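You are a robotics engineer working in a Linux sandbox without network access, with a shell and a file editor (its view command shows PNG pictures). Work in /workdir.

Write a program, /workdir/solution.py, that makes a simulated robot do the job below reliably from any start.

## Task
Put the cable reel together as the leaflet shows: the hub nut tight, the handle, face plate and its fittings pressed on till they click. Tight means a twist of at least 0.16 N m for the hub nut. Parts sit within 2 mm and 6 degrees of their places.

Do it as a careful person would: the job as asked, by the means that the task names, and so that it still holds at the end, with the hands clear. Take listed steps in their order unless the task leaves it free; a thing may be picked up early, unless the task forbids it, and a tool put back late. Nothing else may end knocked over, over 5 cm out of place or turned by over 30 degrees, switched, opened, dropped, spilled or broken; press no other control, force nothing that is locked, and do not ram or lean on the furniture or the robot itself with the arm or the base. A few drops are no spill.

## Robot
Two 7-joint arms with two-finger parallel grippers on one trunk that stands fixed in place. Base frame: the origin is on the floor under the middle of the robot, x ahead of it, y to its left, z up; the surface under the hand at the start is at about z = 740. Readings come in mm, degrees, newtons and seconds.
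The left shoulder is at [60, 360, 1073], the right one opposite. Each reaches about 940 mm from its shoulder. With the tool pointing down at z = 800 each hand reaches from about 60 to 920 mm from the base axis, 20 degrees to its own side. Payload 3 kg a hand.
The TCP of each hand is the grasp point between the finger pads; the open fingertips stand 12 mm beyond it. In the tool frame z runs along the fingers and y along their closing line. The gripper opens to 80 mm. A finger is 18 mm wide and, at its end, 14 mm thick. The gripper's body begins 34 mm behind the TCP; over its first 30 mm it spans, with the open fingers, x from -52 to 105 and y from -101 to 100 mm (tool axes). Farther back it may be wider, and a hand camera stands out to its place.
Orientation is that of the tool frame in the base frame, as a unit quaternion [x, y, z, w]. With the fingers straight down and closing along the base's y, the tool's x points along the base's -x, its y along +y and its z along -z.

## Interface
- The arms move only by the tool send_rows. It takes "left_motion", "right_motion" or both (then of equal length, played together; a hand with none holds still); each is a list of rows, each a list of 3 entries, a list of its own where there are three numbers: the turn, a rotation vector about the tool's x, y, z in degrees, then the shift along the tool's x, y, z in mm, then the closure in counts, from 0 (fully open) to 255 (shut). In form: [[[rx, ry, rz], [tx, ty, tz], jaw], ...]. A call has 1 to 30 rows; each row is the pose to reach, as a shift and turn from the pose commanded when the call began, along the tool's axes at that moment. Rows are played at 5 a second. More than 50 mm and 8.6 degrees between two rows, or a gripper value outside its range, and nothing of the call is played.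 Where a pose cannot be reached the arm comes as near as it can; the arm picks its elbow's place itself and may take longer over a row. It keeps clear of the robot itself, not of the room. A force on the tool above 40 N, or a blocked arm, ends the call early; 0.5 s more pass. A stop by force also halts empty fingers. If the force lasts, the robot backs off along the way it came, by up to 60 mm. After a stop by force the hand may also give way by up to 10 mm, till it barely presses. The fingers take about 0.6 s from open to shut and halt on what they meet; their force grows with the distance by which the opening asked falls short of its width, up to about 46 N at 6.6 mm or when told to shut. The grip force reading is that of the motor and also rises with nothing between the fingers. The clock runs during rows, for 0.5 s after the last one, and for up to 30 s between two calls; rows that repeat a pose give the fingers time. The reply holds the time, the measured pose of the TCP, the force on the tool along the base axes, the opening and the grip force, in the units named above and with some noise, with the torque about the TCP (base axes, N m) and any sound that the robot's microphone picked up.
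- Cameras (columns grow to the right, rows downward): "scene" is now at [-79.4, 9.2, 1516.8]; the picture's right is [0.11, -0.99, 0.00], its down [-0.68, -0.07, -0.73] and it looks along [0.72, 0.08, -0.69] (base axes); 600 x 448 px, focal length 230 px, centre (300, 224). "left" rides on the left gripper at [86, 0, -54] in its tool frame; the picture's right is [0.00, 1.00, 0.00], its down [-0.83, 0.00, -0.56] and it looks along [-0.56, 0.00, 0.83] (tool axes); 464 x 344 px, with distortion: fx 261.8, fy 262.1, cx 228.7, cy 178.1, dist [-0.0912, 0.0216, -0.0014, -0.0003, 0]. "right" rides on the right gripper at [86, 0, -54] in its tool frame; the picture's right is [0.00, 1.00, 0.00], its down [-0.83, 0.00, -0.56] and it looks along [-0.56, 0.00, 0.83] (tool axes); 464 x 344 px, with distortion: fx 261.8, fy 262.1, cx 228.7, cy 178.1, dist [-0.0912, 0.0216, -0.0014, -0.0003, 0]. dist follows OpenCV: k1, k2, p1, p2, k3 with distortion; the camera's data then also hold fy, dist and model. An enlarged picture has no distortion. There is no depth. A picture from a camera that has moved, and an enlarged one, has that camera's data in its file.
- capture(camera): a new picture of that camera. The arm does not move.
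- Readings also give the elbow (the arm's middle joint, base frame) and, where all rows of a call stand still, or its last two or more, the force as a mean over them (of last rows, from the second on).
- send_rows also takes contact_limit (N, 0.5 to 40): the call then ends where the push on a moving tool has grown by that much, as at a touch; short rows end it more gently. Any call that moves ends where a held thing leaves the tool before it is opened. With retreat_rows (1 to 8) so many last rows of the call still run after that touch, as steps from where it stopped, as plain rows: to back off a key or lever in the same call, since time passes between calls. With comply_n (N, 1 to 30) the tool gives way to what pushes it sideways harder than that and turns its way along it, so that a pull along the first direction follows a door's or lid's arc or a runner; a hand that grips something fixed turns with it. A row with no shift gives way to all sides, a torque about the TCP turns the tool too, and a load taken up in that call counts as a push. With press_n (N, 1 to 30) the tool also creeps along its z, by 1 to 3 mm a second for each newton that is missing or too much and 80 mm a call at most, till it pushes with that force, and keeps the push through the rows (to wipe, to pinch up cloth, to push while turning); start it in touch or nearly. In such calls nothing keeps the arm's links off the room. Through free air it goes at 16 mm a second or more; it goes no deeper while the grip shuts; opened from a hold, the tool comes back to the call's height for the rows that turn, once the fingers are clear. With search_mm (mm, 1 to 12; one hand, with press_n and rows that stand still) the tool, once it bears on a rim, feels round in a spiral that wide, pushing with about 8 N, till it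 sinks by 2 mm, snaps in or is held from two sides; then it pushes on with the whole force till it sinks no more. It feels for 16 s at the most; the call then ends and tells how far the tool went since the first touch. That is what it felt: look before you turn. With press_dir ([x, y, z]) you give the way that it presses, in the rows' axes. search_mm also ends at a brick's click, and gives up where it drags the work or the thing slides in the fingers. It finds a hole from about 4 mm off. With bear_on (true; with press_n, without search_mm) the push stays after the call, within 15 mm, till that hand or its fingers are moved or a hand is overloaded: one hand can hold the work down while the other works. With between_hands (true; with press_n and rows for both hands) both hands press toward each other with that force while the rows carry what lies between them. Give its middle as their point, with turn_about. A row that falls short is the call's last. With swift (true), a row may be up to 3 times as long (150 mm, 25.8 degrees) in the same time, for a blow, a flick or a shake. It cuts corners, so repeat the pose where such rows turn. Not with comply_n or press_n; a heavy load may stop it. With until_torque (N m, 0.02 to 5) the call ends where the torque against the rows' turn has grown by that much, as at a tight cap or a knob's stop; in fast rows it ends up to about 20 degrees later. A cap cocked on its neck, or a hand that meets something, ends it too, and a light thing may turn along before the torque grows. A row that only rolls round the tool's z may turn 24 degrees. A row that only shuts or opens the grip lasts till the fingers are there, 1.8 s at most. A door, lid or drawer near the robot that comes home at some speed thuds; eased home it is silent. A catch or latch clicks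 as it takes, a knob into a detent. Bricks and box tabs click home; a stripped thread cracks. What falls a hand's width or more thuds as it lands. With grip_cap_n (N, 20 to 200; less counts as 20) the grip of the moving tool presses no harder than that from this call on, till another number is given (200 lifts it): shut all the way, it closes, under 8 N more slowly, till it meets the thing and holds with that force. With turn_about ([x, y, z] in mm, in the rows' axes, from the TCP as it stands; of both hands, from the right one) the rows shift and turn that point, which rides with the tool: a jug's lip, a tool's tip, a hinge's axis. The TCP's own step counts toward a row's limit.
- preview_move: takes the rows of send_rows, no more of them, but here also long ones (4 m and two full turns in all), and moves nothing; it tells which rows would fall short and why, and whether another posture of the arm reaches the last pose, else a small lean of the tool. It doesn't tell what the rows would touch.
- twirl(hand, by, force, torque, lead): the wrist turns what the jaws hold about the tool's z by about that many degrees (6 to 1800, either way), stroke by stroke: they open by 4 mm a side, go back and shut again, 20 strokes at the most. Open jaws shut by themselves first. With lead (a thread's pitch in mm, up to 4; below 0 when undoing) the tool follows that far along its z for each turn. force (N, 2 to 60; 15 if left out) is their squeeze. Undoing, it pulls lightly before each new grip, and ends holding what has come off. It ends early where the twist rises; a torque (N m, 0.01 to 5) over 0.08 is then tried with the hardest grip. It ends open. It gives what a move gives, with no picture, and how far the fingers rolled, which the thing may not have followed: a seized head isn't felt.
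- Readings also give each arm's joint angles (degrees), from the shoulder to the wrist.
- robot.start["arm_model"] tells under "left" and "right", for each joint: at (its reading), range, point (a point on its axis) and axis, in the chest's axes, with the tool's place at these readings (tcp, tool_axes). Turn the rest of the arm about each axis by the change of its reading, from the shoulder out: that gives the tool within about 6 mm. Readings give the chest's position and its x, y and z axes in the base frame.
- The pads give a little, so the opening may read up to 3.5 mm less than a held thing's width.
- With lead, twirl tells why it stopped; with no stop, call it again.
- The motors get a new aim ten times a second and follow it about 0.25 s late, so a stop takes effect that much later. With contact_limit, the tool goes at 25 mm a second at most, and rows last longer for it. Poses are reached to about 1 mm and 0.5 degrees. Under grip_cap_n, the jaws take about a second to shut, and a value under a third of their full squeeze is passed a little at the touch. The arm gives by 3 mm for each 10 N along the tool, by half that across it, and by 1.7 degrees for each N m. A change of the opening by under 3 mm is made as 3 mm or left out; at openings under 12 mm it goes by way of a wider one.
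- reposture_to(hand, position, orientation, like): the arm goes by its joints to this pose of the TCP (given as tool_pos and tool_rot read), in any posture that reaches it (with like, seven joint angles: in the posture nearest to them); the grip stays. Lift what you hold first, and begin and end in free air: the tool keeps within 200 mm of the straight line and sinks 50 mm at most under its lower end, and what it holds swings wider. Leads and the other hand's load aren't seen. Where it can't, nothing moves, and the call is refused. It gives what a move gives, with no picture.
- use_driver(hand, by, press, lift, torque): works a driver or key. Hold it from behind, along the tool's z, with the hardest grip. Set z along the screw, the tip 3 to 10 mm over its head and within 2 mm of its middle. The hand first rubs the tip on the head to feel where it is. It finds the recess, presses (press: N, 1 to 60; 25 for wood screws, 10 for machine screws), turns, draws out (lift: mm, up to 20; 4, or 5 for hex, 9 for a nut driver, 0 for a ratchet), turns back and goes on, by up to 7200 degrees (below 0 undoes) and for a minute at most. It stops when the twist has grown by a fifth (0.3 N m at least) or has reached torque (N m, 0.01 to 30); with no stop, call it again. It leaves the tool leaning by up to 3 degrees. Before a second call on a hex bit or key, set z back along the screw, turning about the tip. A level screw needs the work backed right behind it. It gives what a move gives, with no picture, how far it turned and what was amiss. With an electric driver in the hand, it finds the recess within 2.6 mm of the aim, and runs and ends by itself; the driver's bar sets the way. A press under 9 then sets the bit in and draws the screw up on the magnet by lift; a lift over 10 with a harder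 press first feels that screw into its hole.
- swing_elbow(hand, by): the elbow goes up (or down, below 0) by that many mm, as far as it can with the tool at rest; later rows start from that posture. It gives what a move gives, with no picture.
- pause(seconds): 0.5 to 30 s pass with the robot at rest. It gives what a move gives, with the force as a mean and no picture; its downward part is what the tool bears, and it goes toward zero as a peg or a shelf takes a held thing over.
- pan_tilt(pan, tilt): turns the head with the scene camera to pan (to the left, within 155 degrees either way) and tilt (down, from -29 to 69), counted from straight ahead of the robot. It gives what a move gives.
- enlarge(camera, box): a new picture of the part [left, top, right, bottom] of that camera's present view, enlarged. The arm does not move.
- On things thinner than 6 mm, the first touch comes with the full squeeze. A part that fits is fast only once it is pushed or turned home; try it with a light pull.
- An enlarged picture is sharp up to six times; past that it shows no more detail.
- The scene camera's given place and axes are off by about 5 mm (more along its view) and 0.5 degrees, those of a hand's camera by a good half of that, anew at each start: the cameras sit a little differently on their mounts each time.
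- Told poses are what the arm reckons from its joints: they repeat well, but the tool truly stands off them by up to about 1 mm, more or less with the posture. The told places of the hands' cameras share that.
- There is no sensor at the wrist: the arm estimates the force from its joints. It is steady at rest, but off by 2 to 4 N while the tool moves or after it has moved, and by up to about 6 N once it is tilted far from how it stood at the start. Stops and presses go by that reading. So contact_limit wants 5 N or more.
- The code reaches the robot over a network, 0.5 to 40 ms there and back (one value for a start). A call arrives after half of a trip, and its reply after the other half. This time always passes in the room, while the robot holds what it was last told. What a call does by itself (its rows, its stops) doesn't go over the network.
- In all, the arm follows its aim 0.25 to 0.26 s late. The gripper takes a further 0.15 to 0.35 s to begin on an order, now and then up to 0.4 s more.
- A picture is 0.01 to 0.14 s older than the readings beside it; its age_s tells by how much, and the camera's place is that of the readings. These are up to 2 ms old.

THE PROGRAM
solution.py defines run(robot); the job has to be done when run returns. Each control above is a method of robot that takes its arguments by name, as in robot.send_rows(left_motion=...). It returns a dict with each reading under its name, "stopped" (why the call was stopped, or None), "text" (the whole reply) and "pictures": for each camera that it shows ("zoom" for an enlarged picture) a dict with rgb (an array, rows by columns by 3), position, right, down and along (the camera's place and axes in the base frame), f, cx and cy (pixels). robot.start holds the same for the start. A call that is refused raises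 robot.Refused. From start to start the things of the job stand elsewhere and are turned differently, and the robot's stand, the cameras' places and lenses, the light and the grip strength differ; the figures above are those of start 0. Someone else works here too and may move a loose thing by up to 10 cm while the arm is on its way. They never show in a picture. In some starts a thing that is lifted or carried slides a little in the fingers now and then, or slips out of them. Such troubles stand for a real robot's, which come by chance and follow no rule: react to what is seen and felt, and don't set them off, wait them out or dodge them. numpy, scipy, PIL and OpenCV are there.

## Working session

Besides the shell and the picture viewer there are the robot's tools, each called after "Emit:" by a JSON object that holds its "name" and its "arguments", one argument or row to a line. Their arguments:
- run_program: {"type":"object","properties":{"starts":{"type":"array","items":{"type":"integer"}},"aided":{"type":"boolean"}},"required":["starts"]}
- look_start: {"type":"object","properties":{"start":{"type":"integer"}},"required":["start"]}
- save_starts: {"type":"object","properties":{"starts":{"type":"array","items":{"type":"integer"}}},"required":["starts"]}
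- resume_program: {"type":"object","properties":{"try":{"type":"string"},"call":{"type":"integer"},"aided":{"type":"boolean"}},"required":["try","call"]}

Start 0 reads:
t: 0.0
left_tool_pos: [497.1, 271.4, 1014.5]
left_tool_rot: [-0.001, 1.0, -0.002, -0.001]
left_force: [0.0, 0.0, 0.0]
left_moment: [0.0, 0.0, 0.0]
left_finger_gap: 80.0
left_grip_force: 0.1
left_joint angles: [5.9, -13.3, 5.4, 142.3, 1.8, 51.0, 10.2]
left_elbow: [66.2, 351.0, 1399.0]
right_tool_pos: [564.7, -202.5, 1082.4]
right_tool_rot: [0.0, 1.0, 0.0, 0.0]
right_force: [0.0, 0.0, 0.0]
right_moment: [0.0, 0.0, 0.0]
right_finger_gap: 80.0
right_grip_force: 0.1
right_joint angles: [12.3, -3.7, 4.9, 121.2, 0.4, 62.5, 17.0]
right_elbow: [119.0, -340.0, 1394.0]
chest position: [-0.1, -0.1, 1073.0]
chest axes: [[1.0, 0.0004, 0.0], [-0.0004, 1.0, 0.0], [0.0, 0.0, 1.0]]
head pan, tilt: [6.2, 43.5]
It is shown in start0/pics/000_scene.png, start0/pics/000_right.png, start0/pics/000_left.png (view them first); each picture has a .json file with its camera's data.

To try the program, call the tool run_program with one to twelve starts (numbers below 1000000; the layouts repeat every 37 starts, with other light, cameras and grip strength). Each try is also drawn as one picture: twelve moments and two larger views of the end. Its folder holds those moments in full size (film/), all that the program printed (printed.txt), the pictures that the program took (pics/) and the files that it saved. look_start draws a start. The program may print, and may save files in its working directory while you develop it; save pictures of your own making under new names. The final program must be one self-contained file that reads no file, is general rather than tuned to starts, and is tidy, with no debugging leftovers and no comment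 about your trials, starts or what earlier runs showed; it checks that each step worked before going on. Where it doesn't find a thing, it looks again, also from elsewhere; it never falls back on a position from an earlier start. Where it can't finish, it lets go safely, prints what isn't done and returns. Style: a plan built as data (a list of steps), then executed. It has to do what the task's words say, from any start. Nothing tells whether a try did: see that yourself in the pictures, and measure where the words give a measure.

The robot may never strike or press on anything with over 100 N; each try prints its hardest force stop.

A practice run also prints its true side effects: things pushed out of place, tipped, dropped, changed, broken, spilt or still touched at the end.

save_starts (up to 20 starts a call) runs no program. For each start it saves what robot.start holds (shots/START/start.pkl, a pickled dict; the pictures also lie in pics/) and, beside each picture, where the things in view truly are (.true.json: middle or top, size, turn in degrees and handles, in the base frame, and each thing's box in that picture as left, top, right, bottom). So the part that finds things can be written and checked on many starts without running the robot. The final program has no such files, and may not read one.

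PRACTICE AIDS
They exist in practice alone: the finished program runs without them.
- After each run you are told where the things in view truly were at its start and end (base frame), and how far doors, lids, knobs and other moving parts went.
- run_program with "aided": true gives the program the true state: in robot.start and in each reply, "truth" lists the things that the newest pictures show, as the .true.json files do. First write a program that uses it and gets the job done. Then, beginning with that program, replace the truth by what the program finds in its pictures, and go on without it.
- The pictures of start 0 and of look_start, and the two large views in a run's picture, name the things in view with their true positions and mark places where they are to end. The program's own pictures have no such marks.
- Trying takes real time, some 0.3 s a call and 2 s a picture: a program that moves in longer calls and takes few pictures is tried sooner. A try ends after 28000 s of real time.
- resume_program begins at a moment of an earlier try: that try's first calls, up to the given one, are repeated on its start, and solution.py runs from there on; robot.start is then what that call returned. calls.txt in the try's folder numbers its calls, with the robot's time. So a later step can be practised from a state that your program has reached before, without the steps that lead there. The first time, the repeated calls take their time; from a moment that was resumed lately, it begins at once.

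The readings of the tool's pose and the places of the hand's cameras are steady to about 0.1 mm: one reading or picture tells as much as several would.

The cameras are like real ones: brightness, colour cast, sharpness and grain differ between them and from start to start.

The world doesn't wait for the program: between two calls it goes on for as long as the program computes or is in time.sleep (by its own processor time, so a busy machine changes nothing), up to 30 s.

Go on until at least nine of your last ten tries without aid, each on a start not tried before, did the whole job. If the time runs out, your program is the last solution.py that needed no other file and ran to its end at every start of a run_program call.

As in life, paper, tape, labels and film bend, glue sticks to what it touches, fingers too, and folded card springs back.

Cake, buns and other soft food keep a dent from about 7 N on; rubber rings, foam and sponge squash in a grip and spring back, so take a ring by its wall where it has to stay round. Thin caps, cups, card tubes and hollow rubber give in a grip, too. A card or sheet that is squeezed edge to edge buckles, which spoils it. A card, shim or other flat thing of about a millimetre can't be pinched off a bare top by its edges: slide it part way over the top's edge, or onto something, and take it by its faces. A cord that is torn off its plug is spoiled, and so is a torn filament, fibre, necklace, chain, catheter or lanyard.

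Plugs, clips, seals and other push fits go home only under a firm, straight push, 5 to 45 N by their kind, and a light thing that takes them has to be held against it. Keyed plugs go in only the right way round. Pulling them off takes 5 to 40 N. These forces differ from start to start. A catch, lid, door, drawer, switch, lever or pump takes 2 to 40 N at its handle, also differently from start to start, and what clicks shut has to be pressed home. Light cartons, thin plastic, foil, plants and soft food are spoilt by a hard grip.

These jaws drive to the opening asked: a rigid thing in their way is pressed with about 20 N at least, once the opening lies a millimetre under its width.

```bash
cd /workdir; ls -laR . | head -50; cat start0/pics/*.json; nproc; free -g; python3 -V
```

```text
.:
total 16
drwxr-xr-x  4 agent agent 4096 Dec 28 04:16 .
drwxr-xr-x 22 root  root  4096 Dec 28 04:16 ..
drwxr-xr-x  2 agent agent 4096 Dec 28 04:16 pics
drwxr-xr-x  3 agent agent 4096 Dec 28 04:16 start0

./pics:
total 8
drwxr-xr-x 2 agent agent 4096 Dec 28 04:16 .
drwxr-xr-x 4 agent agent 4096 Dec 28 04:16 ..

./start0:
total 12
drwxr-xr-x 3 agent agent 4096 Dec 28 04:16 .
drwxr-xr-x 4 agent agent 4096 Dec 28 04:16 ..
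drwxr-xr-x 2 agent agent 4096 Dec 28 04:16 pics

./start0/pics:
total 788
drwxr-xr-x 2 agent agent   4096 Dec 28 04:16 .
drwxr-xr-x 3 agent agent   4096 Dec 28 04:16 ..
-rw-r--r-- 1 agent agent    274 Jan  1  1970 000_left.json
-rw-r--r-- 1 agent agent 186031 Jan  1  1970 000_left.png
-rw-r--r-- 1 agent agent    274 Jan  1  1970 000_right.json
-rw-r--r-- 1 agent agent 222175 Jan  1  1970 000_right.png
-rw-r--r-- 1 agent agent    193 Jan  1  1970 000_scene.json
-rw-r--r-- 1 agent agent 371730 Jan  1  1970 000_scene.png
{"position": [410.6, 270.7, 1069.2], "right": [-0.0027, 1.0, -0.003], "down": [0.8281, 0.0039, 0.5605], "along": [0.5605, -0.0009, -0.8281], "f": 261.8, "cx": 228.7, "cy": 178.1, "fy": 262.1, "dist": [-0.0912, 0.0216, -0.0014, -0.0003, 0], "model": "radial", "age_s": 0.034}{"position": [479.3, -202.3, 1136.8], "right": [-0.0014, 1.0, -0.0003], "down": [0.8274, 0.0013, 0.5616], "along": [0.5616, 0.0005, -0.8274], "f": 261.8, "cx": 228.7, "cy": 178.1, "fy": 262.1, "dist": [-0.0912, 0.0216, -0.0014, -0.0003, 0], "model": "radial", "age_s": 0.04}{"position": [-79.4, 9.2, 1516.8], "right": [0.1089, -0.9941, 0.0], "down": [-0.6837, -0.0749, -0.7259], "along": [0.7216, 0.079, -0.6878], "f": 229.9, "cx": 300.0, "cy": 224.0, "age_s": 0.027}2
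               total        used        free      shared  buff/cache   available
Mem:               3           0           3           0           0           3
Swap:              0           0           0
Python 3.13.15
```

View /workdir/start0/pics/000_scene.png

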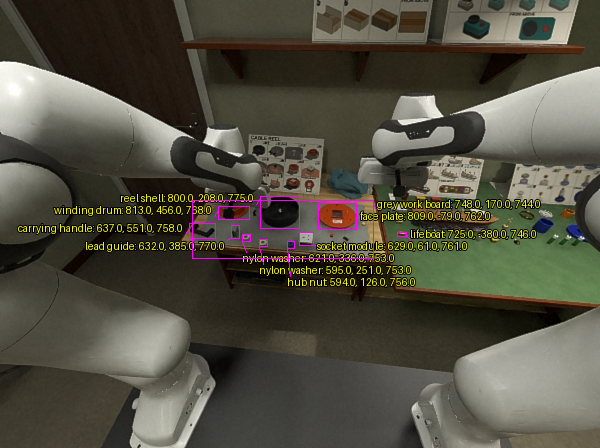

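View /workdir/start0/pics/000_right.png

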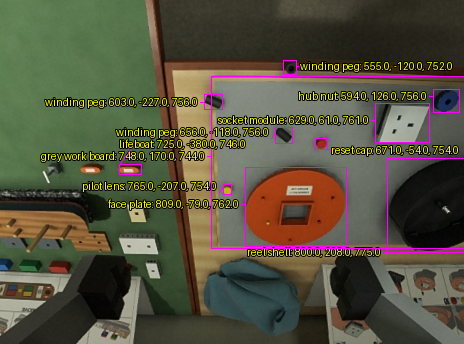

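View /workdir/start0/pics/000_left.png

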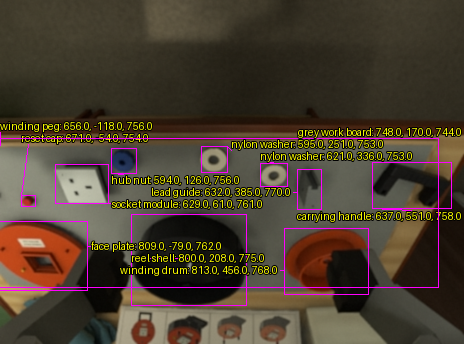

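Emit:
{"name": "save_starts", "arguments": {
  "starts": [0,1,2,3,4,5,6,7,8,9,10,11,12,13,14,15,16,17,18,19]
}}

```text
shots/0: start.pkl, pics/000_scene.true.json, pics/000_right.true.json, pics/000_left.true.json
shots/1: start.pkl, pics/000_scene.true.json, pics/000_right.true.json, pics/000_left.true.json
shots/2: start.pkl, pics/000_scene.true.json, pics/000_right.true.json, pics/000_left.true.json
shots/3: start.pkl, pics/000_scene.true.json, pics/000_right.true.json, pics/000_left.true.json
shots/4: start.pkl, pics/000_scene.true.json, pics/000_right.true.json, pics/000_left.true.json
shots/5: start.pkl, pics/000_scene.true.json, pics/000_right.true.json, pics/000_left.true.json
shots/6: start.pkl, pics/000_scene.true.json, pics/000_right.true.json, pics/000_left.true.json
shots/7: start.pkl, pics/000_scene.true.json, pics/000_right.true.json, pics/000_left.true.json
shots/8: start.pkl, pics/000_scene.true.json, pics/000_right.true.json, pics/000_left.true.json
shots/9: start.pkl, pics/000_scene.true.json, pics/000_right.true.json, pics/000_left.true.json
shots/10: start.pkl, pics/000_scene.true.json, pics/000_right.true.json, pics/000_left.true.json
shots/11: start.pkl, pics/000_scene.true.json, pics/000_right.true.json, pics/000_left.true.json
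shots/12: start.pkl, pics/000_scene.true.json, pics/000_right.true.json, pics/000_left.true.json
shots/13: start.pkl, pics/000_scene.true.json, pics/000_right.true.json, pics/000_left.true.json
shots/14: start.pkl, pics/000_scene.true.json, pics/000_right.true.json, pics/000_left.true.json
shots/15: start.pkl, pics/000_scene.true.json, pics/000_right.true.json, pics/000_left.true.json
shots/16: start.pkl, pics/000_scene.true.json, pics/000_right.true.json, pics/000_left.true.json
shots/17: start.pkl, pics/000_scene.true.json, pics/000_right.true.json, pics/000_left.true.json
shots/18: start.pkl, pics/000_scene.true.json, pics/000_right.true.json, pics/000_left.true.json
shots/19: start.pkl, pics/000_scene.true.json, pics/000_right.true.json, pics/000_left.true.json
```

```bash
cd /workdir; cat > solution.py <<'EOF'
import numpy as np
from PIL import Image
def run(robot):
    print({k:(v if k!='pictures' else list(v)) for k,v in robot.start.items()})
    r=robot.enlarge(camera='scene', box=[240,128,340,203])
    print(r['text'])
    r=robot.enlarge(camera='scene', box=[180,170,400,280])
    r=robot.enlarge(camera='scene', box=[245,130,290,165])
EOF
```

```text
(no output)
```

Emit:
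{"name": "run_program", "arguments": {
  "starts": [0],
  "aided": true
}}

```text
start 0: the program ran to its end; ended at 0 s after 3 calls; force stops 0; side effects: none; picture: runs/002_start0/film.png
truly, at the start (base frame, mm): reel shell middle [800.0, 208.0, 775.0], turned 109.0 degrees; lead guide middle [632.0, 385.0, 770.0], turned -90.0 degrees; nylon washer middle [621.0, 336.0, 753.0], turned -23.0 degrees; nylon washer middle [595.0, 251.0, 753.0], turned 37.0 degrees; winding drum middle [813.0, 456.0, 768.0], turned 0.0 degrees; carrying handle middle [637.0, 551.0, 758.0], turned -105.0 degrees; hub nut middle [594.0, 126.0, 756.0], turned -147.0 degrees; face plate middle [809.0, -79.0, 762.0], turned -90.0 degrees; socket module middle [629.0, 61.0, 761.0], turned 0.0 degrees; reset cap middle [671.0, -54.0, 754.0], turned 51.0 degrees; pilot lens middle [765.0, -207.0, 754.0], turned -88.0 degrees; winding peg middle [555.0, -120.0, 752.0], turned -163.0 degrees; winding peg middle [656.0, -118.0, 756.0], turned -39.0 degrees; winding peg middle [603.0, -227.0, 756.0], turned 155.0 degrees; grey work board middle [748.0, 170.0, 744.0], turned -90.0 degrees; lifeboat middle [725.0, -380.0, 746.0], turned -90.0 degrees
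truly, at the end (base frame, mm): reel shell middle [800.0, 208.0, 775.0], turned 109.0 degrees; lead guide middle [632.0, 385.0, 770.0], turned -90.0 degrees; nylon washer middle [621.0, 336.0, 753.0], turned -23.0 degrees; nylon washer middle [595.0, 251.0, 753.0], turned 37.0 degrees; winding drum middle [813.0, 456.0, 768.0], turned 0.0 degrees; carrying handle middle [637.0, 551.0, 758.0], turned -105.0 degrees; hub nut middle [594.0, 126.0, 756.0], turned -147.0 degrees; face plate middle [809.0, -79.0, 762.0], turned -90.0 degrees; socket module middle [629.0, 61.0, 761.0], turned 0.0 degrees; reset cap middle [671.0, -54.0, 754.0], turned 51.0 degrees; pilot lens middle [765.0, -207.0, 754.0], turned -88.0 degrees; winding peg middle [555.0, -120.0, 752.0], turned -163.0 degrees; winding peg middle [656.0, -118.0, 756.0], turned -39.0 degrees; winding peg middle [603.0, -227.0, 756.0], turned 155.0 degrees; grey work board middle [748.0, 170.0, 744.0], turned -90.0 degrees; lifeboat middle [725.0, -380.0, 746.0], turned -90.0 degrees
': [671.0, -54.0, 754.0], 'size': [16.0, 16.0, 11.0], 'yaw': 51.0, 'tilt': 0, 'foot_top_z': [749.0, 760.0]}, {'name': 'pilot lens', 'centre': [765.0, -207.0, 754.0], 'size': [16.0, 16.0, 11.0], 'yaw': -88.0, 'tilt': 0, 'foot_top_z': [749.0, 760.0]}, {'name': 'winding peg', 'centre': [555.0, -120.0, 752.0], 'size': [14.0, 14.0, 24.0], 'yaw': -163.0, 'tilt': 180, 'foot_top_z': [740.0, 764.0]}, {'name': 'winding peg', 'centre': [656.0, -118.0, 756.0], 'size': [14.0, 14.0, 24.0], 'yaw': -39.0, 'tilt': 90, 'foot_top_z': [747.0, 764.0]}, {'name': 'winding peg', 'centre': [603.0, -227.0, 756.0], 'size': [14.0, 14.0, 24.0], 'yaw': 155.0, 'tilt': 90, 'foot_top_z': [747.0, 764.0]}, {'name': 'grey work board', 'centre': [748.0, 170.0, 744.0],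 'size': [800.0, 360.0, 9.0], 'yaw': -90.0, 'tilt': 0, 'foot_top_z': [740.0, 749.0]}, {'name': 'lifeboat', 'centre': [725.0, -380.0, 746.0], 'size': [36.0, 13.0, 13.0], 'yaw': -90.0, 'tilt': 0, 'foot_top_z': [740.0, 753.0]}], 'pictures': ['scene', 'right', 'left'], 'arm_model': {'left': {'at': [5.94, -13.27, 5.44, 142.27, 1.82, 50.99, 10.17], 'range': [[-164.0, 164.0], [-99.0, 99.0], [-164.0, 164.0], [6.0, 174.0], [-164.0, 164.0], [-33.0, 179.0], [-209.0, 119.0]], 'point': [[60.0, 360.0, 0.0], [60.0, 360.0, 0.0], [-12.2, 367.5, 307.6], [66.5, 351.5, 326.4], [410.8, 287.1, 148.6], [410.8, 287.1, 148.6], [497.3, 271.4, 41.5]], 'axis': [[0.0, 0.0, -1.0], [0.1034, 0.9946, 0.0], [0.2284, -0.0238, -0.9733], [0.1947, 0.9806, 0.0218], [-0.7644, 0.1378, 0.6299], [0.1751, 0.9846, -0.0029], [0.0011, 0.0028, 1.0]], 'slides': [False, False, False, False, False, False, False], 'tcp': [497.2, 271.1, -58.5], 'tool_axes': [[-1.0, -0.0015, 0.0011], [-0.0015, 1.0, -0.0028], [-0.0011, -0.0028, -1.0]]}, 'right': {'at': [12.33, -3.72, 4.89, 121.23, 0.36, 62.49, 17.02], 'range': [[-164.0, 164.0], [-99.0, 99.0], [-164.0, 164.0], [6.0, 174.0], [-164.0, 164.0], [-33.0, 179.0], [-209.0, 119.0]], 'point': [[60.0, -360.0, 0.0], [60.0, -360.0, 0.0], [39.9, -364.4, 315.3], [118.6, -340.0, 320.7], [480.5, -228.6, 216.4], [480.5, -228.6, 216.4], [564.6, -202.8, 109.4]], 'axis': [[0.0, 0.0, 1.0], [-0.2135, 0.9769, 0.0], [-0.0635, -0.0139, 0.9979], [-0.2957, 0.9553, -0.0055], [0.8479, 0.2598, -0.462], [-0.293, 0.9561, 0.0], [-0.0001, 0.0, -1.0]], 'slides': [False, False, False, False, False, False, False], 'tcp': [564.6, -202.8, 9.4], 'tool_axes': [[-1.0, -0.0002, 0.0001], [-0.0002, 1.0, 0.0], [-0.0001, 0.0, -1.0]]}}}
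5.97 times; it has an f, cx and cy of its own
```

```bash
cd /workdir; ls -R runs | head -50; cat runs/002_start0/calls.txt; head -c 5000 runs/002_start0/printed.txt; ls shots/0 shots/0/pics; cat shots/0/pics/000_scene.true.json
```

```text
runs:
002_start0

runs/002_start0:
calls.txt
film
film.png
pics
printed.txt
solution.py

runs/002_start0/film:
00_0s.png
01_0s.png
02_0s.png
03_0s.png
04_0s.png
05_0s.png
06_0s.png
07_0s.png
08_0s.png
09_0s.png
10_0s.png
11_0s.png

runs/002_start0/pics:
000_left.json
000_left.png
000_right.json
000_right.png
000_scene.json
000_scene.png
001_zoom.json
001_zoom.png
002_zoom.json
002_zoom.png
003_zoom.json
003_zoom.png
1 0.0 s enlarge
2 0.1 s enlarge
3 0.1 s enlarge
{'stopped': None, 'text': 't: 0.0\nleft_tool_pos: [497.1, 271.4, 1014.5]\nleft_tool_rot: [-0.001, 1.0, -0.002, -0.001]\nleft_force: [0.0, 0.0, 0.0]\nleft_moment: [0.0, 0.0, 0.0]\nleft_finger_gap: 80.0\nleft_grip_force: 0.1\nleft_joint angles: [5.9, -13.3, 5.4, 142.3, 1.8, 51.0, 10.2]\nleft_elbow: [66.2, 351.0, 1399.0]\nright_tool_pos: [564.7, -202.5, 1082.4]\nright_tool_rot: [0.0, 1.0, 0.0, 0.0]\nright_force: [0.0, 0.0, 0.0]\nright_moment: [0.0, 0.0, 0.0]\nright_finger_gap: 80.0\nright_grip_force: 0.1\nright_joint angles: [12.3, -3.7, 4.9, 121.2, 0.4, 62.5, 17.0]\nright_elbow: [119.0, -340.0, 1394.0]\nchest position: [-0.1, -0.1, 1073.0]\nchest axes: [[1.0, 0.0004, 0.0], [-0.0004, 1.0, 0.0], [0.0, 0.0, 1.0]]\nhead pan, tilt: [6.2, 43.5]', 't': 0.0, 'left_tool_pos': [497.1, 271.4, 1014.5], 'left_tool_rot': [-0.001, 1.0, -0.002, -0.001], 'left_force': [0.0, 0.0, 0.0], 'left_moment': [0.0, 0.0, 0.0], 'left_finger_gap': 80.0, 'left_grip_force': 0.1, 'left_joint angles': [5.9, -13.3, 5.4, 142.3, 1.8, 51.0, 10.2], 'left_elbow': [66.2, 351.0, 1399.0], 'right_tool_pos': [564.7, -202.5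, 1082.4], 'right_tool_rot': [0.0, 1.0, 0.0, 0.0], 'right_force': [0.0, 0.0, 0.0], 'right_moment': [0.0, 0.0, 0.0], 'right_finger_gap': 80.0, 'right_grip_force': 0.1, 'right_joint angles': [12.3, -3.7, 4.9, 121.2, 0.4, 62.5, 17.0], 'right_elbow': [119.0, -340.0, 1394.0], 'chest position': [-0.1, -0.1, 1073.0], 'chest axes': [[1.0, 0.0004, 0.0], [-0.0004, 1.0, 0.0], [0.0, 0.0, 1.0]], 'head pan, tilt': [6.2, 43.5], 'truth': [{'name': 'reel shell', 'centre': [800.0, 208.0, 775.0], 'size': [188.0, 207.0, 53.0], 'yaw': 109.0, 'tilt': 0, 'foot_top_z': [749.0, 802.0]}, {'name': 'lead guide', 'centre': [632.0, 385.0, 770.0], 'size': [17.0, 38.0, 43.0], 'yaw': -90.0, 'tilt': 0, 'foot_top_z': [749.0, 792.0]}, {'name': 'nylon washer', 'centre': [621.0, 336.0, 753.0], 'size': [36.0, 36.0, 8.0], 'yaw': -23.0, 'tilt': 0, 'foot_top_z': [749.0, 757.0]}, {'name': 'nylon washer', 'centre': [595.0, 251.0, 753.0], 'size': [36.0, 36.0, 8.0], 'yaw': 37.0, 'tilt': 0, 'foot_top_z': [749.0, 757.0]}, {'name': 'winding drum', 'centre': [813.0, 456.0, 768.0], 'size': [156.0, 156.0, 38.0], 'yaw': 0.0, 'tilt': 0, 'foot_top_z': [749.0, 786.0]}, {'name': 'carrying handle', 'centre': [637.0, 551.0, 758.0], 'size': [106.0, 50.0, 18.0], 'yaw': -105.0, 'tilt': 0, 'foot_top_z': [749.0, 767.0]}, {'name': 'hub nut', 'centre': [594.0, 126.0, 756.0], 'size': [32.0, 30.0, 15.0], 'yaw': -147.0, 'tilt': 0, 'foot_top_z': [749.0, 764.0]}, {'name': 'face plate', 'centre': [809.0, -79.0, 762.0], 'size': [188.0, 188.0, 27.0], 'yaw': -90.0, 'tilt': 0, 'foot_top_z': [749.0, 776.0]}, {'name': 'socket module', 'centre': [629.0, 61.0, 761.0], 'size': [59.0, 59.0, 25.0], 'yaw': 0.0, 'tilt': 0, 'foot_top_z': [749.0, 774.0]}, {'name': 'reset cap', 'centre': [671.0, -54.0, 754.0], 'size': [16.0, 16.0, 11.0], 'yaw': 51.0, 'tilt':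 0, 'foot_top_z': [749.0, 760.0]}, {'name': 'pilot lens', 'centre': [765.0, -207.0, 754.0], 'size': [16.0, 16.0, 11.0], 'yaw': -88.0, 'tilt': 0, 'foot_top_z': [749.0, 760.0]}, {'name': 'winding peg', 'centre': [555.0, -120.0, 752.0], 'size': [14.0, 14.0, 24.0], 'yaw': -163.0, 'tilt': 180, 'foot_top_z': [740.0, 764.0]}, {'name': 'winding peg', 'centre': [656.0, -118.0, 756.0], 'size': [14.0, 14.0, 24.0], 'yaw': -39.0, 'tilt': 90, 'foot_top_z': [747.0, 764.0]}, {'name': 'winding peg', 'centre': [603.0, -227.0, 756.0], 'size': [14.0, 14.0, 24.0], 'yaw': 155.0, 'tilt': 90, 'foot_top_z': [747.0, 764.0]}, {'name': 'grey work board', 'centre': [748.0, 170.0, 744.0], 'size': [800.0, 360.0, 9.0], 'yaw': -90.0, 'tilt': 0, 'foot_top_z': [740.0, 749.0]}, {'name': 'lifeboat', 'centre': [725.0, -380.0, 746.0], 'size': [36.0, 13.0, 13.0], 'yaw': -90.0, 'tilt': 0, 'foot_top_z': [740.0, 753.0]}], 'pictures': ['scene', 'right', 'left'], 'arm_model': {'left': {'at': [5.94, -13.27, 5.44, 142.27, 1.82, 50.99, 10.17], 'range': [[-164.0, 164.0], [-99.0, 99.0], [-164.0, 164.0], [6.0, 174.0], [-164.0, 164.0], [-33.0, 179.0], [-209.0, 119.0]], 'point': [[60.0, 360.0, 0.0], [60.0, 360.0, 0.0], [-12.2, 367.5, 307.6], [66.5, 351.5, 326.4], [410.8, 287.1, 148.6], [410.8, 287.1, 148.6], [497.3, 271.4, 41.5]], 'axis': [[0.0, 0.0, -1.0], [0.1034, 0.9946, 0.0], [0.2284, -0.0238, -0.9733], [0.1947, 0.9806, 0.0218], [-0.7644, 0.1378, 0.6299], [0.1751, 0.9846, -0.0029], [0.0011, 0.0028, 1.0]], 'slides': [False, False, False, False, False, False, False], 'tcp': [497.2, 271.1, -58.5], 'tool_axes': [[-1.0, -0.0015, 0.0011], [-0.0015, 1.0, -0.0028], [-0.0011, -0.0028, -1.0]]}, 'right': {'at': [12.33, -3.72, 4.89, 121.23, 0.36, 62.49, 17.02], 'range': [[-164.0, 164.0], [-99.0, 99.0], [-164.0, 164.0], [6.0, 174.0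], [-164.0, 164.0], [-33.0, 179.0], [-209.0, 119.0]], 'point': [[60.0, -360.0, 0.0], [60.0, -360.0, 0.0], [39.9, -364.4, 315.3], [118.6, -340.0, 320.7], [480.5, -228.6, 216.4], [480.5, -228.6, 216.4], [564.6, -202.8, 109.4]], 'axis': [[0.0, 0.0, 1.0], [-0.2135, 0.9769, 0.0], [-0.0635, -0.0139, 0.9979], shots/0:
pics
start.pkl

shots/0/pics:
000_left.json
000_left.png
000_left.true.json
000_right.json
000_right.png
000_right.true.json
000_scene.json
000_scene.png
000_scene.true.json
{"time_s": 0.0, "things": [{"name": "reel shell", "centre": [800.0, 208.0, 775.0], "size": [188.0, 207.0, 53.0], "yaw": 109.0, "tilt": 0, "foot_top_z": [749.0, 802.0], "box": [260, 196, 299, 228]}, {"name": "lead guide", "centre": [632.0, 385.0, 770.0], "size": [17.0, 38.0, 43.0], "yaw": -90.0, "tilt": 0, "foot_top_z": [749.0, 792.0], "box": [231, 225, 239, 238]}, {"name": "nylon washer", "centre": [621.0, 336.0, 753.0], "size": [36.0, 36.0, 8.0], "yaw": -23.0, "tilt": 0, "foot_top_z": [749.0, 757.0], "box": [242, 234, 250, 241]}, {"name": "nylon washer", "centre": [595.0, 251.0, 753.0], "size": [36.0, 36.0, 8.0], "yaw": 37.0, "tilt": 0, "foot_top_z": [749.0, 757.0], "box": [259, 239, 267, 246]}, {"name": "winding drum", "centre": [813.0, 456.0, 768.0], "size": [156.0, 156.0, 38.0], "yaw": 0.0, "tilt": 0, "foot_top_z": [749.0, 786.0], "box": [218, 206, 249, 219]}, {"name": "carrying handle", "centre": [637.0, 551.0, 758.0], "size": [106.0, 50.0, 18.0], "yaw": -105.0, "tilt": 0, "foot_top_z": [749.0, 767.0], "box": [189, 223, 215, 238]}, {"name": "hub nut", "centre": [594.0, 126.0, 756.0], "size": [32.0, 30.0, 15.0], "yaw": -147.0, "tilt": 0, "foot_top_z": [749.0, 764.0], "box": [287, 241, 294, 248]}, {"name": "face plate", "centre": [809.0, -79.0, 762.0], "size": [188.0, 188.0, 27.0], "yaw": -90.0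, "tilt": 0, "foot_top_z": [749.0, 776.0], "box": [318, 203, 356, 229]}, {"name": "socket module", "centre": [629.0, 61.0, 761.0], "size": [59.0, 59.0, 25.0], "yaw": 0.0, "tilt": 0, "foot_top_z": [749.0, 774.0], "box": [299, 232, 313, 245]}, {"name": "reset cap", "centre": [671.0, -54.0, 754.0], "size": [16.0, 16.0, 11.0], "yaw": 51.0, "tilt": 0, "foot_top_z": [749.0, 760.0]}, {"name": "pilot lens", "centre": [765.0, -207.0, 754.0], "size": [16.0, 16.0, 11.0], "yaw": -88.0, "tilt": 0, "foot_top_z": [749.0, 760.0]}, {"name": "winding peg", "centre": [555.0, -120.0, 752.0], "size": [14.0, 14.0, 24.0], "yaw": -163.0, "tilt": 180, "foot_top_z": [740.0, 764.0]}, {"name": "winding peg", "centre": [656.0, -118.0, 756.0], "size": [14.0, 14.0, 24.0], "yaw": -39.0, "tilt": 90, "foot_top_z": [747.0, 764.0]}, {"name": "winding peg", "centre": [603.0, -227.0, 756.0], "size": [14.0, 14.0, 24.0], "yaw": 155.0, "tilt": 90, "foot_top_z": [747.0, 764.0]}, {"name": "grey work board", "centre": [748.0, 170.0, 744.0], "size": [800.0, 360.0, 9.0], "yaw": -90.0, "tilt": 0, "foot_top_z": [740.0, 749.0], "box": [192, 200, 373, 258]}, {"name": "lifeboat", "centre": [725.0, -380.0, 746.0], "size": [36.0, 13.0, 13.0], "yaw": -90.0, "tilt": 0, "foot_top_z": [740.0, 753.0], "box": [397, 232, 406, 236]}]}
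```

View /workdir/runs/002_start0/pics/001_zoom.png

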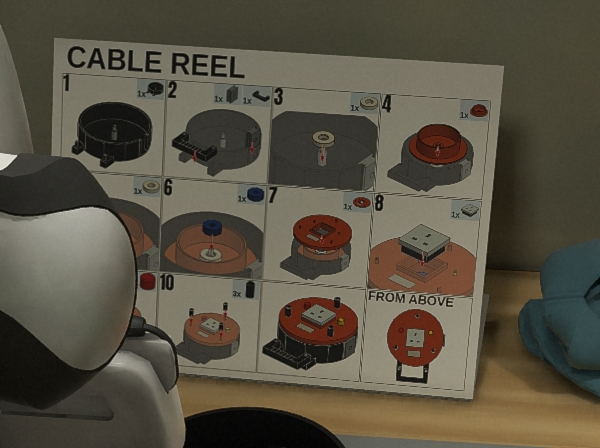

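View /workdir/runs/002_start0/pics/002_zoom.png

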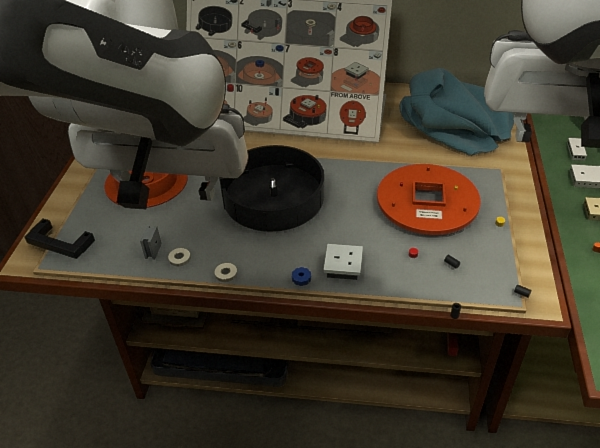

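View /workdir/runs/002_start0/film.png

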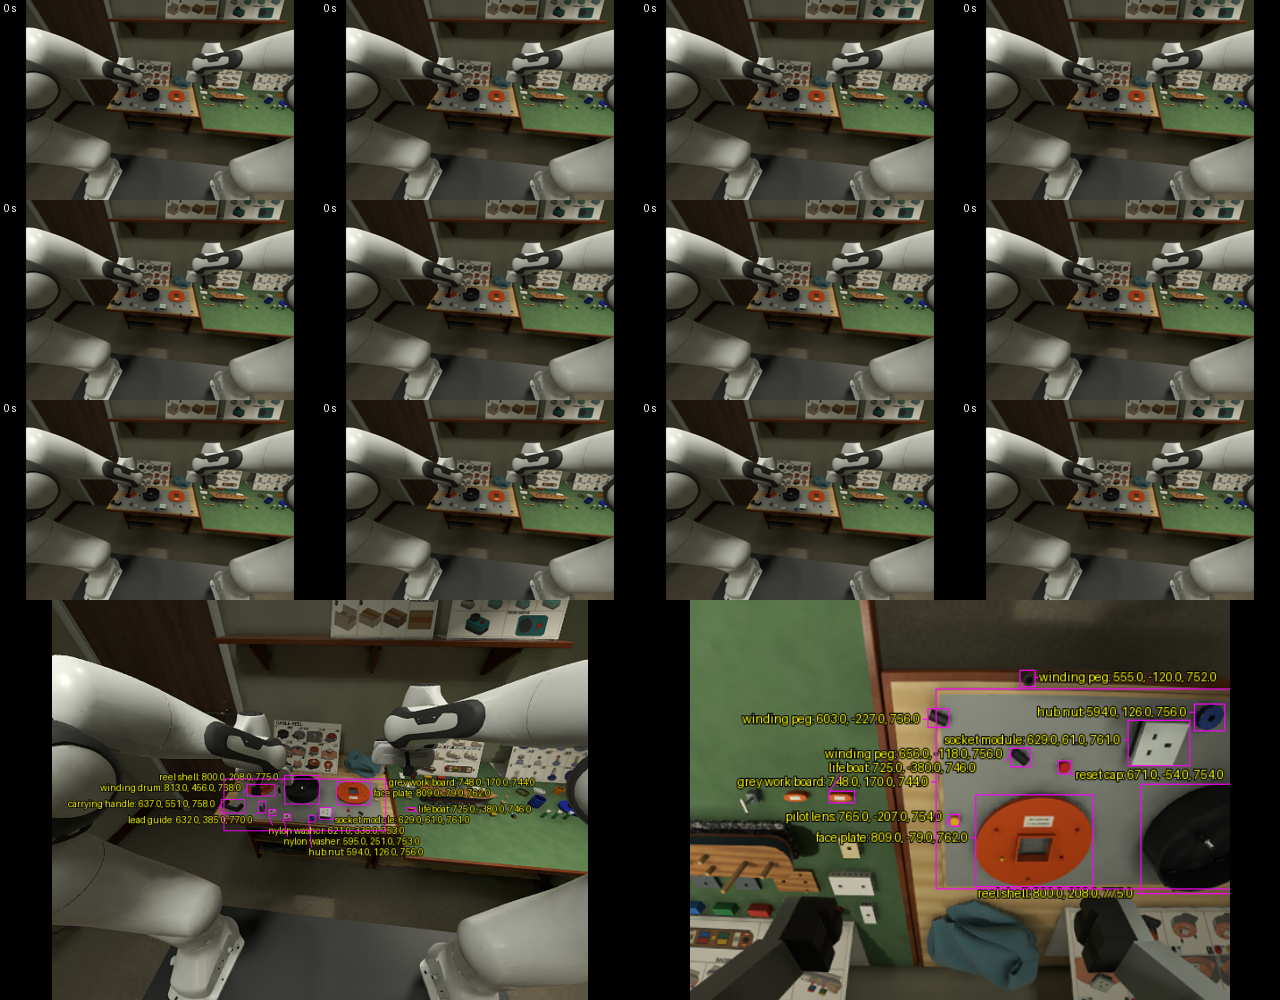

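```bash
cd /workdir; cat > /tmp/a.py <<'EOF'
import json,pickle,glob,numpy as np
from PIL import Image
for s in range(20):
    T={}
    for c in ['scene','left','right']:
        for t in json.load(open(f'shots/{s}/pics/000_{c}.true.json'))['things']:
            T[(t['name'],tuple(t['centre']))]=t
    d=pickle.load(open(f'shots/{s}/start.pkl','rb'))
    print('START',s,d['left_tool_pos'],d['right_tool_pos'],d['head pan, tilt'],d['chest position'])
    print('   ','; '.join(f"{t['name']} {[int(x) for x in t['centre']]} y{t['yaw']:.0f} t{t['tilt']}" for t in T.values()))
EOF
python3 /tmp/a.py | cut -c1-900
```

```text
START 0 [497.1, 271.4, 1014.5] [564.7, -202.5, 1082.4] [6.2, 43.5] [-0.1, -0.1, 1073.0]
    reel shell [800, 208, 775] y109 t0; lead guide [632, 385, 770] y-90 t0; nylon washer [621, 336, 753] y-23 t0; nylon washer [595, 251, 753] y37 t0; winding drum [813, 456, 768] y0 t0; carrying handle [637, 551, 758] y-105 t0; hub nut [594, 126, 756] y-147 t0; face plate [809, -79, 762] y-90 t0; socket module [629, 61, 761] y0 t0; reset cap [671, -54, 754] y51 t0; pilot lens [765, -207, 754] y-88 t0; winding peg [555, -120, 752] y-163 t180; winding peg [656, -118, 756] y-39 t90; winding peg [603, -227, 756] y155 t90; grey work board [748, 170, 744] y-90 t0; lifeboat [725, -380, 746] y-90 t0
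START 1 [656.1, 210.8, 1080.6] [598.8, -255.5, 1078.8] [7.2, 48.6] [0.1, 0.0, 1072.9]
    reel shell [686, 153, 775] y-164 t0; lead guide [485, 285, 770] y-90 t0; nylon washer [426, 228, 753] y28 t0; nylon washer [433, 89, 753] y39 t0; winding drum [697, 397, 768] y3 t0; carrying handle [444, 438, 758] y-107 t0; hub nut [413, -8, 753] y-24 t44; face plate [660, -180, 762] y-90 t0; socket module [489, -96, 761] y44 t0; reset cap [541, -185, 754] y-63 t0; pilot lens [470, -246, 754] y167 t0; winding peg [411, -101, 747] y168 t90; winding peg [592, -299, 756] y30 t90; winding peg [487, -305, 756] y163 t90; grey work board [600, 70, 744] y-90 t0; lifeboat [575, -480, 746] y-90 t0
START 2 [447.1, 267.0, 1038.6] [492.8, -204.2, 1057.7] [9.6, 44.0] [0.0, 0.1, 1073.0]
    reel shell [800, 120, 775] y-90 t0; lead guide [609, 254, 770] y21 t0; nylon washer [567, 417, 752] y177 t29; nylon washer [615, 200, 753] y-90 t0; winding drum [884, 397, 768] y107 t0; carrying handle [625, 498, 758] y-5 t0; hub nut [614, 22, 756] y-111 t0; face plate [836, -99, 762] y87 t0; socket module [592, 128, 761] y-62 t0; reset cap [686, -72, 754] y-141 t0; pilot lens [661, -262, 754] y42 t0; winding peg [616, -68, 756] y-71 t90; winding peg [692, -146, 756] y1 t90; winding peg [591, -230, 756] y6 t90; grey work board [750, 120, 744] y-90 t0; lifeboat [725, -430, 746] y-90 t0
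START 3 [611.1, 307.1, 1065.9] [606.1, -309.4, 1099.6] [5.3, 48.6] [0.1, 0.1, 1073.1]
    reel shell [664, 79, 775] y-73 t0; lead guide [485, 285, 770] y-90 t0; nylon washer [445, 216, 753] y-5 t0; nylon washer [417, 109, 752] y95 t30; winding drum [679, 371, 768] y18 t0; carrying handle [512, 458, 758] y101 t0; hub nut [461, 38, 756] y95 t0; face plate [660, -180, 762] y-90 t0; socket module [445, -32, 761] y-63 t0; reset cap [510, -77, 754] y147 t0; pilot lens [577, -317, 754] y80 t0; winding peg [438, -175, 756] y164 t90; winding peg [516, -284, 756] y165 t90; winding peg [460, -284, 761] y-90 t0; lifeboat [575, -480, 746] y-90 t0; grey work board [600, 70, 744] y-90 t0
START 4 [537.0, 205.2, 1065.5] [474.5, -251.3, 1098.8] [1.6, 36.8] [0.1, 0.1, 1073.1]
    reel shell [792, 104, 775] y5 t0; lead guide [528, 335, 770] y173 t0; nylon washer [524, 228, 753] y47 t0; nylon washer [591, 155, 753] y-42 t0; winding drum [765, 402, 768] y-47 t0; carrying handle [579, 435, 758] y-60 t0; hub nut [537, -6, 756] y36 t0; face plate [778, -182, 762] y4 t0; socket module [578, -82, 761] y25 t0; reset cap [615, -180, 754] y-90 t0; pilot lens [641, -244, 754] y100 t0; winding peg [525, -283, 756] y-98 t90; winding peg [567, -197, 756] y5 t90; winding peg [572, -364, 747] y81 t90; grey work board [700, 70, 744] y-90 t0
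START 5 [562.4, 355.4, 1072.0] [533.8, -173.1, 1056.1] [5.1, 55.0] [-0.1, -0.0, 1073.0]
    reel shell [717, 230, 775] y95 t0; lead guide [506, 397, 770] y103 t0; nylon washer [523, 259, 753] y-134 t0; nylon washer [533, 132, 753] y66 t0; winding drum [772, 456, 768] y-55 t0; carrying handle [538, 491, 758] y4 t0; hub nut [463, 113, 753] y113 t44; face plate [710, -80, 762] y-90 t0; socket module [534, -12, 761] y-42 t0; reset cap [787, 51, 754] y-140 t0; pilot lens [670, -200, 754] y36 t0; winding peg [527, 65, 756] y11 t90; winding peg [592, -217, 756] y4 t90; winding peg [500, -217, 756] y-30 t90; lifeboat [625, -380, 746] y-90 t0; grey work board [650, 170, 744] y-90 t0
START 6 [619.4, 178.2, 1093.0] [617.7, -292.3, 1045.4] [8.2, 48.7] [-0.0, 0.0, 1073.1]
    reel shell [709, 124, 775] y-150 t0; lead guide [474, 234, 770] y-165 t0; nylon washer [479, 359, 753] y8 t0; nylon washer [467, 112, 752] y144 t29; winding drum [729, 400, 768] y-27 t0; carrying handle [549, 454, 758] y127 t0; hub nut [463, -157, 753] y-176 t40; face plate [710, -180, 762] y-90 t0; socket module [485, -92, 761] y-172 t0; reset cap [621, -61, 754] y135 t0; pilot lens [549, -204, 754] y-136 t0; winding peg [639, -320, 756] y107 t90; winding peg [517, -275, 756] y126 t90; lifeboat [625, -480, 746] y-90 t0; grey work board [650, 70, 744] y-90 t0; cabin block [725, -485, 747] y-90 t0
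START 7 [619.9, 259.6, 1082.7] [543.7, -208.3, 1069.8] [6.2, 45.4] [0.0, -0.2, 1073.0]
    reel shell [795, 87, 775] y97 t0; lead guide [587, 296, 770] y77 t0; nylon washer [524, 358, 753] y160 t0; nylon washer [576, 143, 753] y-146 t0; winding drum [830, 323, 768] y-26 t0; carrying handle [622, 423, 758] y124 t0; hub nut [530, 52, 756] y-154 t0; face plate [760, -180, 762] y-90 t0; socket module [582, -76, 761] y167 t0; reset cap [615, -180, 754] y-90 t0; pilot lens [637, -216, 754] y8 t0; winding peg [513, -195, 747] y180 t90; winding peg [585, -234, 756] y-29 t90; winding peg [588, -306, 756] y-10 t90; grey work board [700, 70, 744] y-90 t0; lifeboat [675, -480, 746] y-90 t0
START 8 [565.3, 129.9, 1038.6] [570.3, -351.9, 1034.9] [2.0, 47.8] [-0.1, -0.1, 1072.9]
    reel shell [698, 64, 775] y-2 t0; lead guide [456, 218, 770] y-66 t0; nylon washer [431, 145, 753] y76 t0; nylon washer [473, 89, 753] y-91 t0; winding drum [747, 298, 768] y-171 t0; carrying handle [477, 336, 758] y-57 t0; hub nut [437, 6, 756] y24 t0; face plate [661, -244, 762] y-91 t0; socket module [458, -125, 761] y50 t0; reset cap [504, -234, 754] y99 t0; pilot lens [576, -360, 754] y81 t0; winding peg [423, -380, 756] y138 t90; winding peg [513, -342, 756] y-171 t90; winding peg [458, -373, 756] y88 t90; grey work board [606, 7, 744] y-91 t0; lifeboat [575, -530, 746] y-90 t0
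START 9 [498.1, 148.8, 1034.4] [438.3, -353.3, 1024.9] [-6.5, 49.8] [-0.0, 0.1, 1073.2]
    reel shell [651, -30, 775] y-90 t0; lead guide [472, 112, 770] y40 t0; nylon washer [422, 274, 753] y127 t0; nylon washer [429, -51, 753] y64 t0; winding drum [708, 221, 768] y19 t0; carrying handle [529, 340, 758] y-77 t0; hub nut [426, 46, 756] y84 t0; face plate [709, -294, 762] y173 t0; socket module [446, -239, 761] y125 t0; reset cap [693, -164, 754] y-80 t0; pilot lens [528, -429, 754] y-35 t0; winding peg [408, -177, 747] y-179 t90; winding peg [569, -418, 756] y20 t90; winding peg [465, -456, 747] y135 t90; grey work board [600, -30, 744] y-90 t0; lifeboat [575, -580, 746] y-90 t0
START 10 [513.4, 368.3, 1003.4] [659.8, -112.4, 1090.4] [12.2, 44.2] [-0.0, 0.0, 1072.9]
    reel shell [801, 170, 775] y-90 t0; lead guide [635, 385, 770] y-90 t0; nylon washer [615, 320, 753] y-90 t0; nylon washer [639, 251, 753] y-143 t0; winding drum [864, 463, 768] y-172 t0; carrying handle [634, 469, 758] y-144 t0; hub nut [609, 144, 756] y65 t0; face plate [859, -79, 762] y-95 t0; socket module [630, 5, 761] y-90 t0; reset cap [715, 39, 754] y-150 t0; pilot lens [732, -175, 754] y173 t0; winding peg [564, -89, 753] y-177 t127; winding peg [610, -132, 761] y-90 t0; winding peg [638, -178, 756] y60 t90; grey work board [750, 170, 744] y-90 t0; lifeboat [725, -380, 746] y-90 t0
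START 11 [595.2, 126.5, 1053.0] [530.0, -266.3, 1034.4] [0.5, 50.3] [-0.3, 0.0, 1072.9]
    reel shell [616, 31, 775] y-81 t0; lead guide [416, 223, 770] y126 t0; nylon washer [407, 165, 753] y158 t0; nylon washer [415, 100, 753] y-90 t0; winding drum [660, 262, 768] y66 t0; carrying handle [445, 363, 758] y28 t0; hub nut [364, -6, 753] y78 t44; face plate [653, -207, 762] y-87 t0; socket module [430, -34, 761] y-90 t0; reset cap [516, -130, 754] y53 t0; pilot lens [527, -251, 754] y-156 t0; winding peg [597, -356, 756] y-9 t90; grey work board [550, 20, 744] y-90 t0; lifeboat [525, -530, 746] y-90 t0; reel leaflet [916, 68, 873] y-92 t0; cabin block [625, -535, 747] y-90 t0
START 12 [613.6, 218.3, 1037.2] [536.2, -252.9, 1049.0] [11.5, 52.6] [0.0, 0.0, 1073.1]
    reel shell [601, 120, 775] y-90 t0; lead guide [383, 341, 770] y-78 t0; nylon washer [366, 493, 752] y-82 t28; nylon washer [382, 158, 753] y-109 t0; winding drum [607, 441, 768] y-15 t0; carrying handle [407, 431, 758] y-3 t0; hub nut [394, -140, 756] y-174 t0; face plate [623, -124, 762] y-118 t0; socket module [430, -45, 761] y-90 t0; reset cap [465, -130, 754] y-90 t0; pilot lens [465, -185, 754] y-90 t0; winding peg [478, -298, 747] y50 t90; winding peg [396, -303, 747] y143 t90; grey work board [550, 120, 744] y-90 t0; lifeboat [525, -430, 746] y-90 t0; cabin block [625, -435, 747] y-90 t0
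START 13 [537.5, 221.1, 1032.8] [515.4, -219.3, 1000.6] [3.7, 46.5] [-0.1, -0.1, 1072.9]
    reel shell [751, 118, 775] y-126 t0; lead guide [504, 222, 770] y0 t0; nylon washer [474, 325, 753] y-127 t0; nylon washer [513, -28, 753] y-109 t0; winding drum [743, 452, 768] y139 t0; carrying handle [562, 476, 758] y-77 t0; hub nut [463, 46, 753] y90 t44; face plate [710, -130, 762] y-90 t0; socket module [541, 65, 761] y-117 t0; reset cap [584, -38, 754] y-39 t0; pilot lens [514, -199, 754] y17 t0; winding peg [460, -90, 751] y152 t62; winding peg [523, -165, 756] y22 t90; winding peg [504, -306, 747] y-27 t90; grey work board [650, 120, 744] y-90 t0; lifeboat [625, -430, 746] y-90 t0
START 14 [558.0, 319.5, 1049.8] [576.4, -238.9, 1073.7] [9.6, 47.4] [-0.1, 0.0, 1072.9]
    reel shell [750, 170, 775] y-90 t0; lead guide [522, 507, 770] y6 t0; nylon washer [563, 341, 753] y32 t0; nylon washer [565, 250, 753] y-90 t0; winding drum [836, 470, 768] y113 t0; carrying handle [577, 436, 758] y93 t0; hub nut [535, 115, 756] y-152 t0; face plate [760, -80, 762] y-90 t0; socket module [559, 4, 761] y-148 t0; reset cap [636, -50, 754] y90 t0; pilot lens [556, -120, 754] y-20 t0; winding peg [550, -72, 756] y-125 t90; winding peg [610, -254, 747] y-34 t90; winding peg [575, -252, 747] y-133 t90; grey work board [700, 170, 744] y-90 t0; lifeboat [675, -380, 746] y-90 t0
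START 15 [405.8, 60.9, 1068.5] [510.9, -339.7, 1067.0] [-1.6, 44.9] [-0.0, -0.0, 1073.0]
    reel shell [784, 12, 775] y-60 t0; lead guide [582, 58, 770] y176 t0; nylon washer [528, 117, 753] y-42 t0; nylon washer [521, 51, 753] y21 t0; winding drum [778, 282, 768] y48 t0; carrying handle [586, 354, 758] y-73 t0; hub nut [540, -70, 756] y29 t0; face plate [784, -251, 762] y4 t0; socket module [540, -185, 761] y-104 t0; reset cap [635, -271, 754] y-150 t0; pilot lens [611, -416, 754] y139 t0; winding peg [552, -116, 756] y-89 t90; winding peg [626, -367, 756] y20 t90; winding peg [574, -456, 747] y-31 t91; lifeboat [675, -580, 746] y-90 t0; grey work board [700, -30, 744] y-90 t0
START 16 [503.4, 206.9, 1009.5] [582.1, -196.4, 1084.9] [10.7, 47.7] [0.1, 0.0, 1073.2]
    reel shell [772, 103, 775] y96 t0; lead guide [556, 329, 770] y169 t0; nylon washer [533, 219, 753] y-179 t0; nylon washer [529, 147, 753] y-134 t0; winding drum [828, 427, 768] y-110 t0; carrying handle [584, 449, 758] y117 t0; hub nut [590, 53, 756] y-122 t0; face plate [760, -130, 762] y-90 t0; socket module [543, -63, 761] y-34 t0; reset cap [617, -87, 754] y-95 t0; pilot lens [621, -302, 745] y70 t0; winding peg [525, 22, 756] y2 t90; winding peg [628, -158, 756] y-84 t90; winding peg [552, -301, 747] y-54 t90; grey work board [700, 120, 744] y-90 t0; lifeboat [675, -430, 746] y-90 t0
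START 17 [408.8, 36.5, 1082.9] [463.6, -284.9, 1019.7] [0.1, 46.3] [0.0, 0.0, 1073.0]
    reel shell [751, -30, 775] y-90 t0; lead guide [554, 112, 770] y-95 t0; nylon washer [567, 68, 753] y-9 t0; nylon washer [522, -24, 753] y-59 t0; winding drum [739, 248, 768] y113 t0; carrying handle [549, 301, 758] y-75 t0; hub nut [556, -91, 756] y-23 t0; face plate [743, -238, 762] y0 t0; socket module [549, -287, 761] y-74 t0; reset cap [615, -280, 754] y-90 t0; pilot lens [769, -382, 754] y75 t0; winding peg [528, -404, 756] y1 t90; winding peg [670, -419, 756] y-74 t90; winding peg [604, -443, 747] y-72 t90; grey work board [700, -30, 744] y-90 t0
START 18 [578.3, 275.7, 1000.4] [527.9, -258.7, 1053.3] [6.3, 46.6] [-0.0, -0.1, 1073.1]
    reel shell [745, 78, 775] y174 t0; lead guide [501, 304, 770] y93 t0; nylon washer [489, 226, 753] y12 t0; nylon washer [467, 126, 752] y-104 t29; winding drum [720, 367, 768] y61 t0; carrying handle [530, 467, 759] y149 t12; hub nut [495, 38, 756] y147 t0; face plate [746, -171, 762] y-81 t0; socket module [492, -131, 761] y0 t0; reset cap [582, -121, 754] y119 t0; pilot lens [654, -321, 754] y136 t0; winding peg [522, -17, 756] y-42 t90; winding peg [585, -327, 756] y-121 t90; winding peg [511, -361, 747] y-60 t90; grey work board [651, 71, 744] y-90 t0; lifeboat [625, -480, 746] y-90 t0
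START 19 [481.6, 206.8, 1016.1] [476.9, -190.3, 1015.8] [8.2, 45.9] [0.0, -0.2, 1072.9]
    reel shell [819, 93, 775] y-110 t0; lead guide [592, 248, 770] y84 t0; nylon washer [579, 177, 753] y-43 t0; nylon washer [605, -32, 753] y176 t0; winding drum [805, 407, 768] y-53 t0; carrying handle [628, 438, 758] y-82 t0; hub nut [619, 41, 756] y82 t0; face plate [844, -161, 762] y168 t0; socket module [606, -110, 761] y127 t0; reset cap [700, -62, 754] y72 t0; pilot lens [758, -314, 754] y153 t0; winding peg [558, -260, 751] y140 t65; winding peg [671, -338, 747] y-93 t90; winding peg [623, -260, 756] y68 t90; grey work board [750, 70, 744] y-90 t0
```

```bash
cd /workdir; mkdir -p w; python3 - <<'EOF'
import pickle,numpy as np
from PIL import Image
ims=[]
for s in range(20):
    d=pickle.load(open(f'shots/{s}/start.pkl','rb'))
    ims.append(np.array(Image.fromarray(d['pictures']['scene']['rgb']).crop((120,110,480,300))))
rows=[np.hstack(ims[i:i+4]) for i in range(0,20,4)]
Image.fromarray(np.vstack(rows)).save('w/m.png')
EOF
```

```text
(no output)
```

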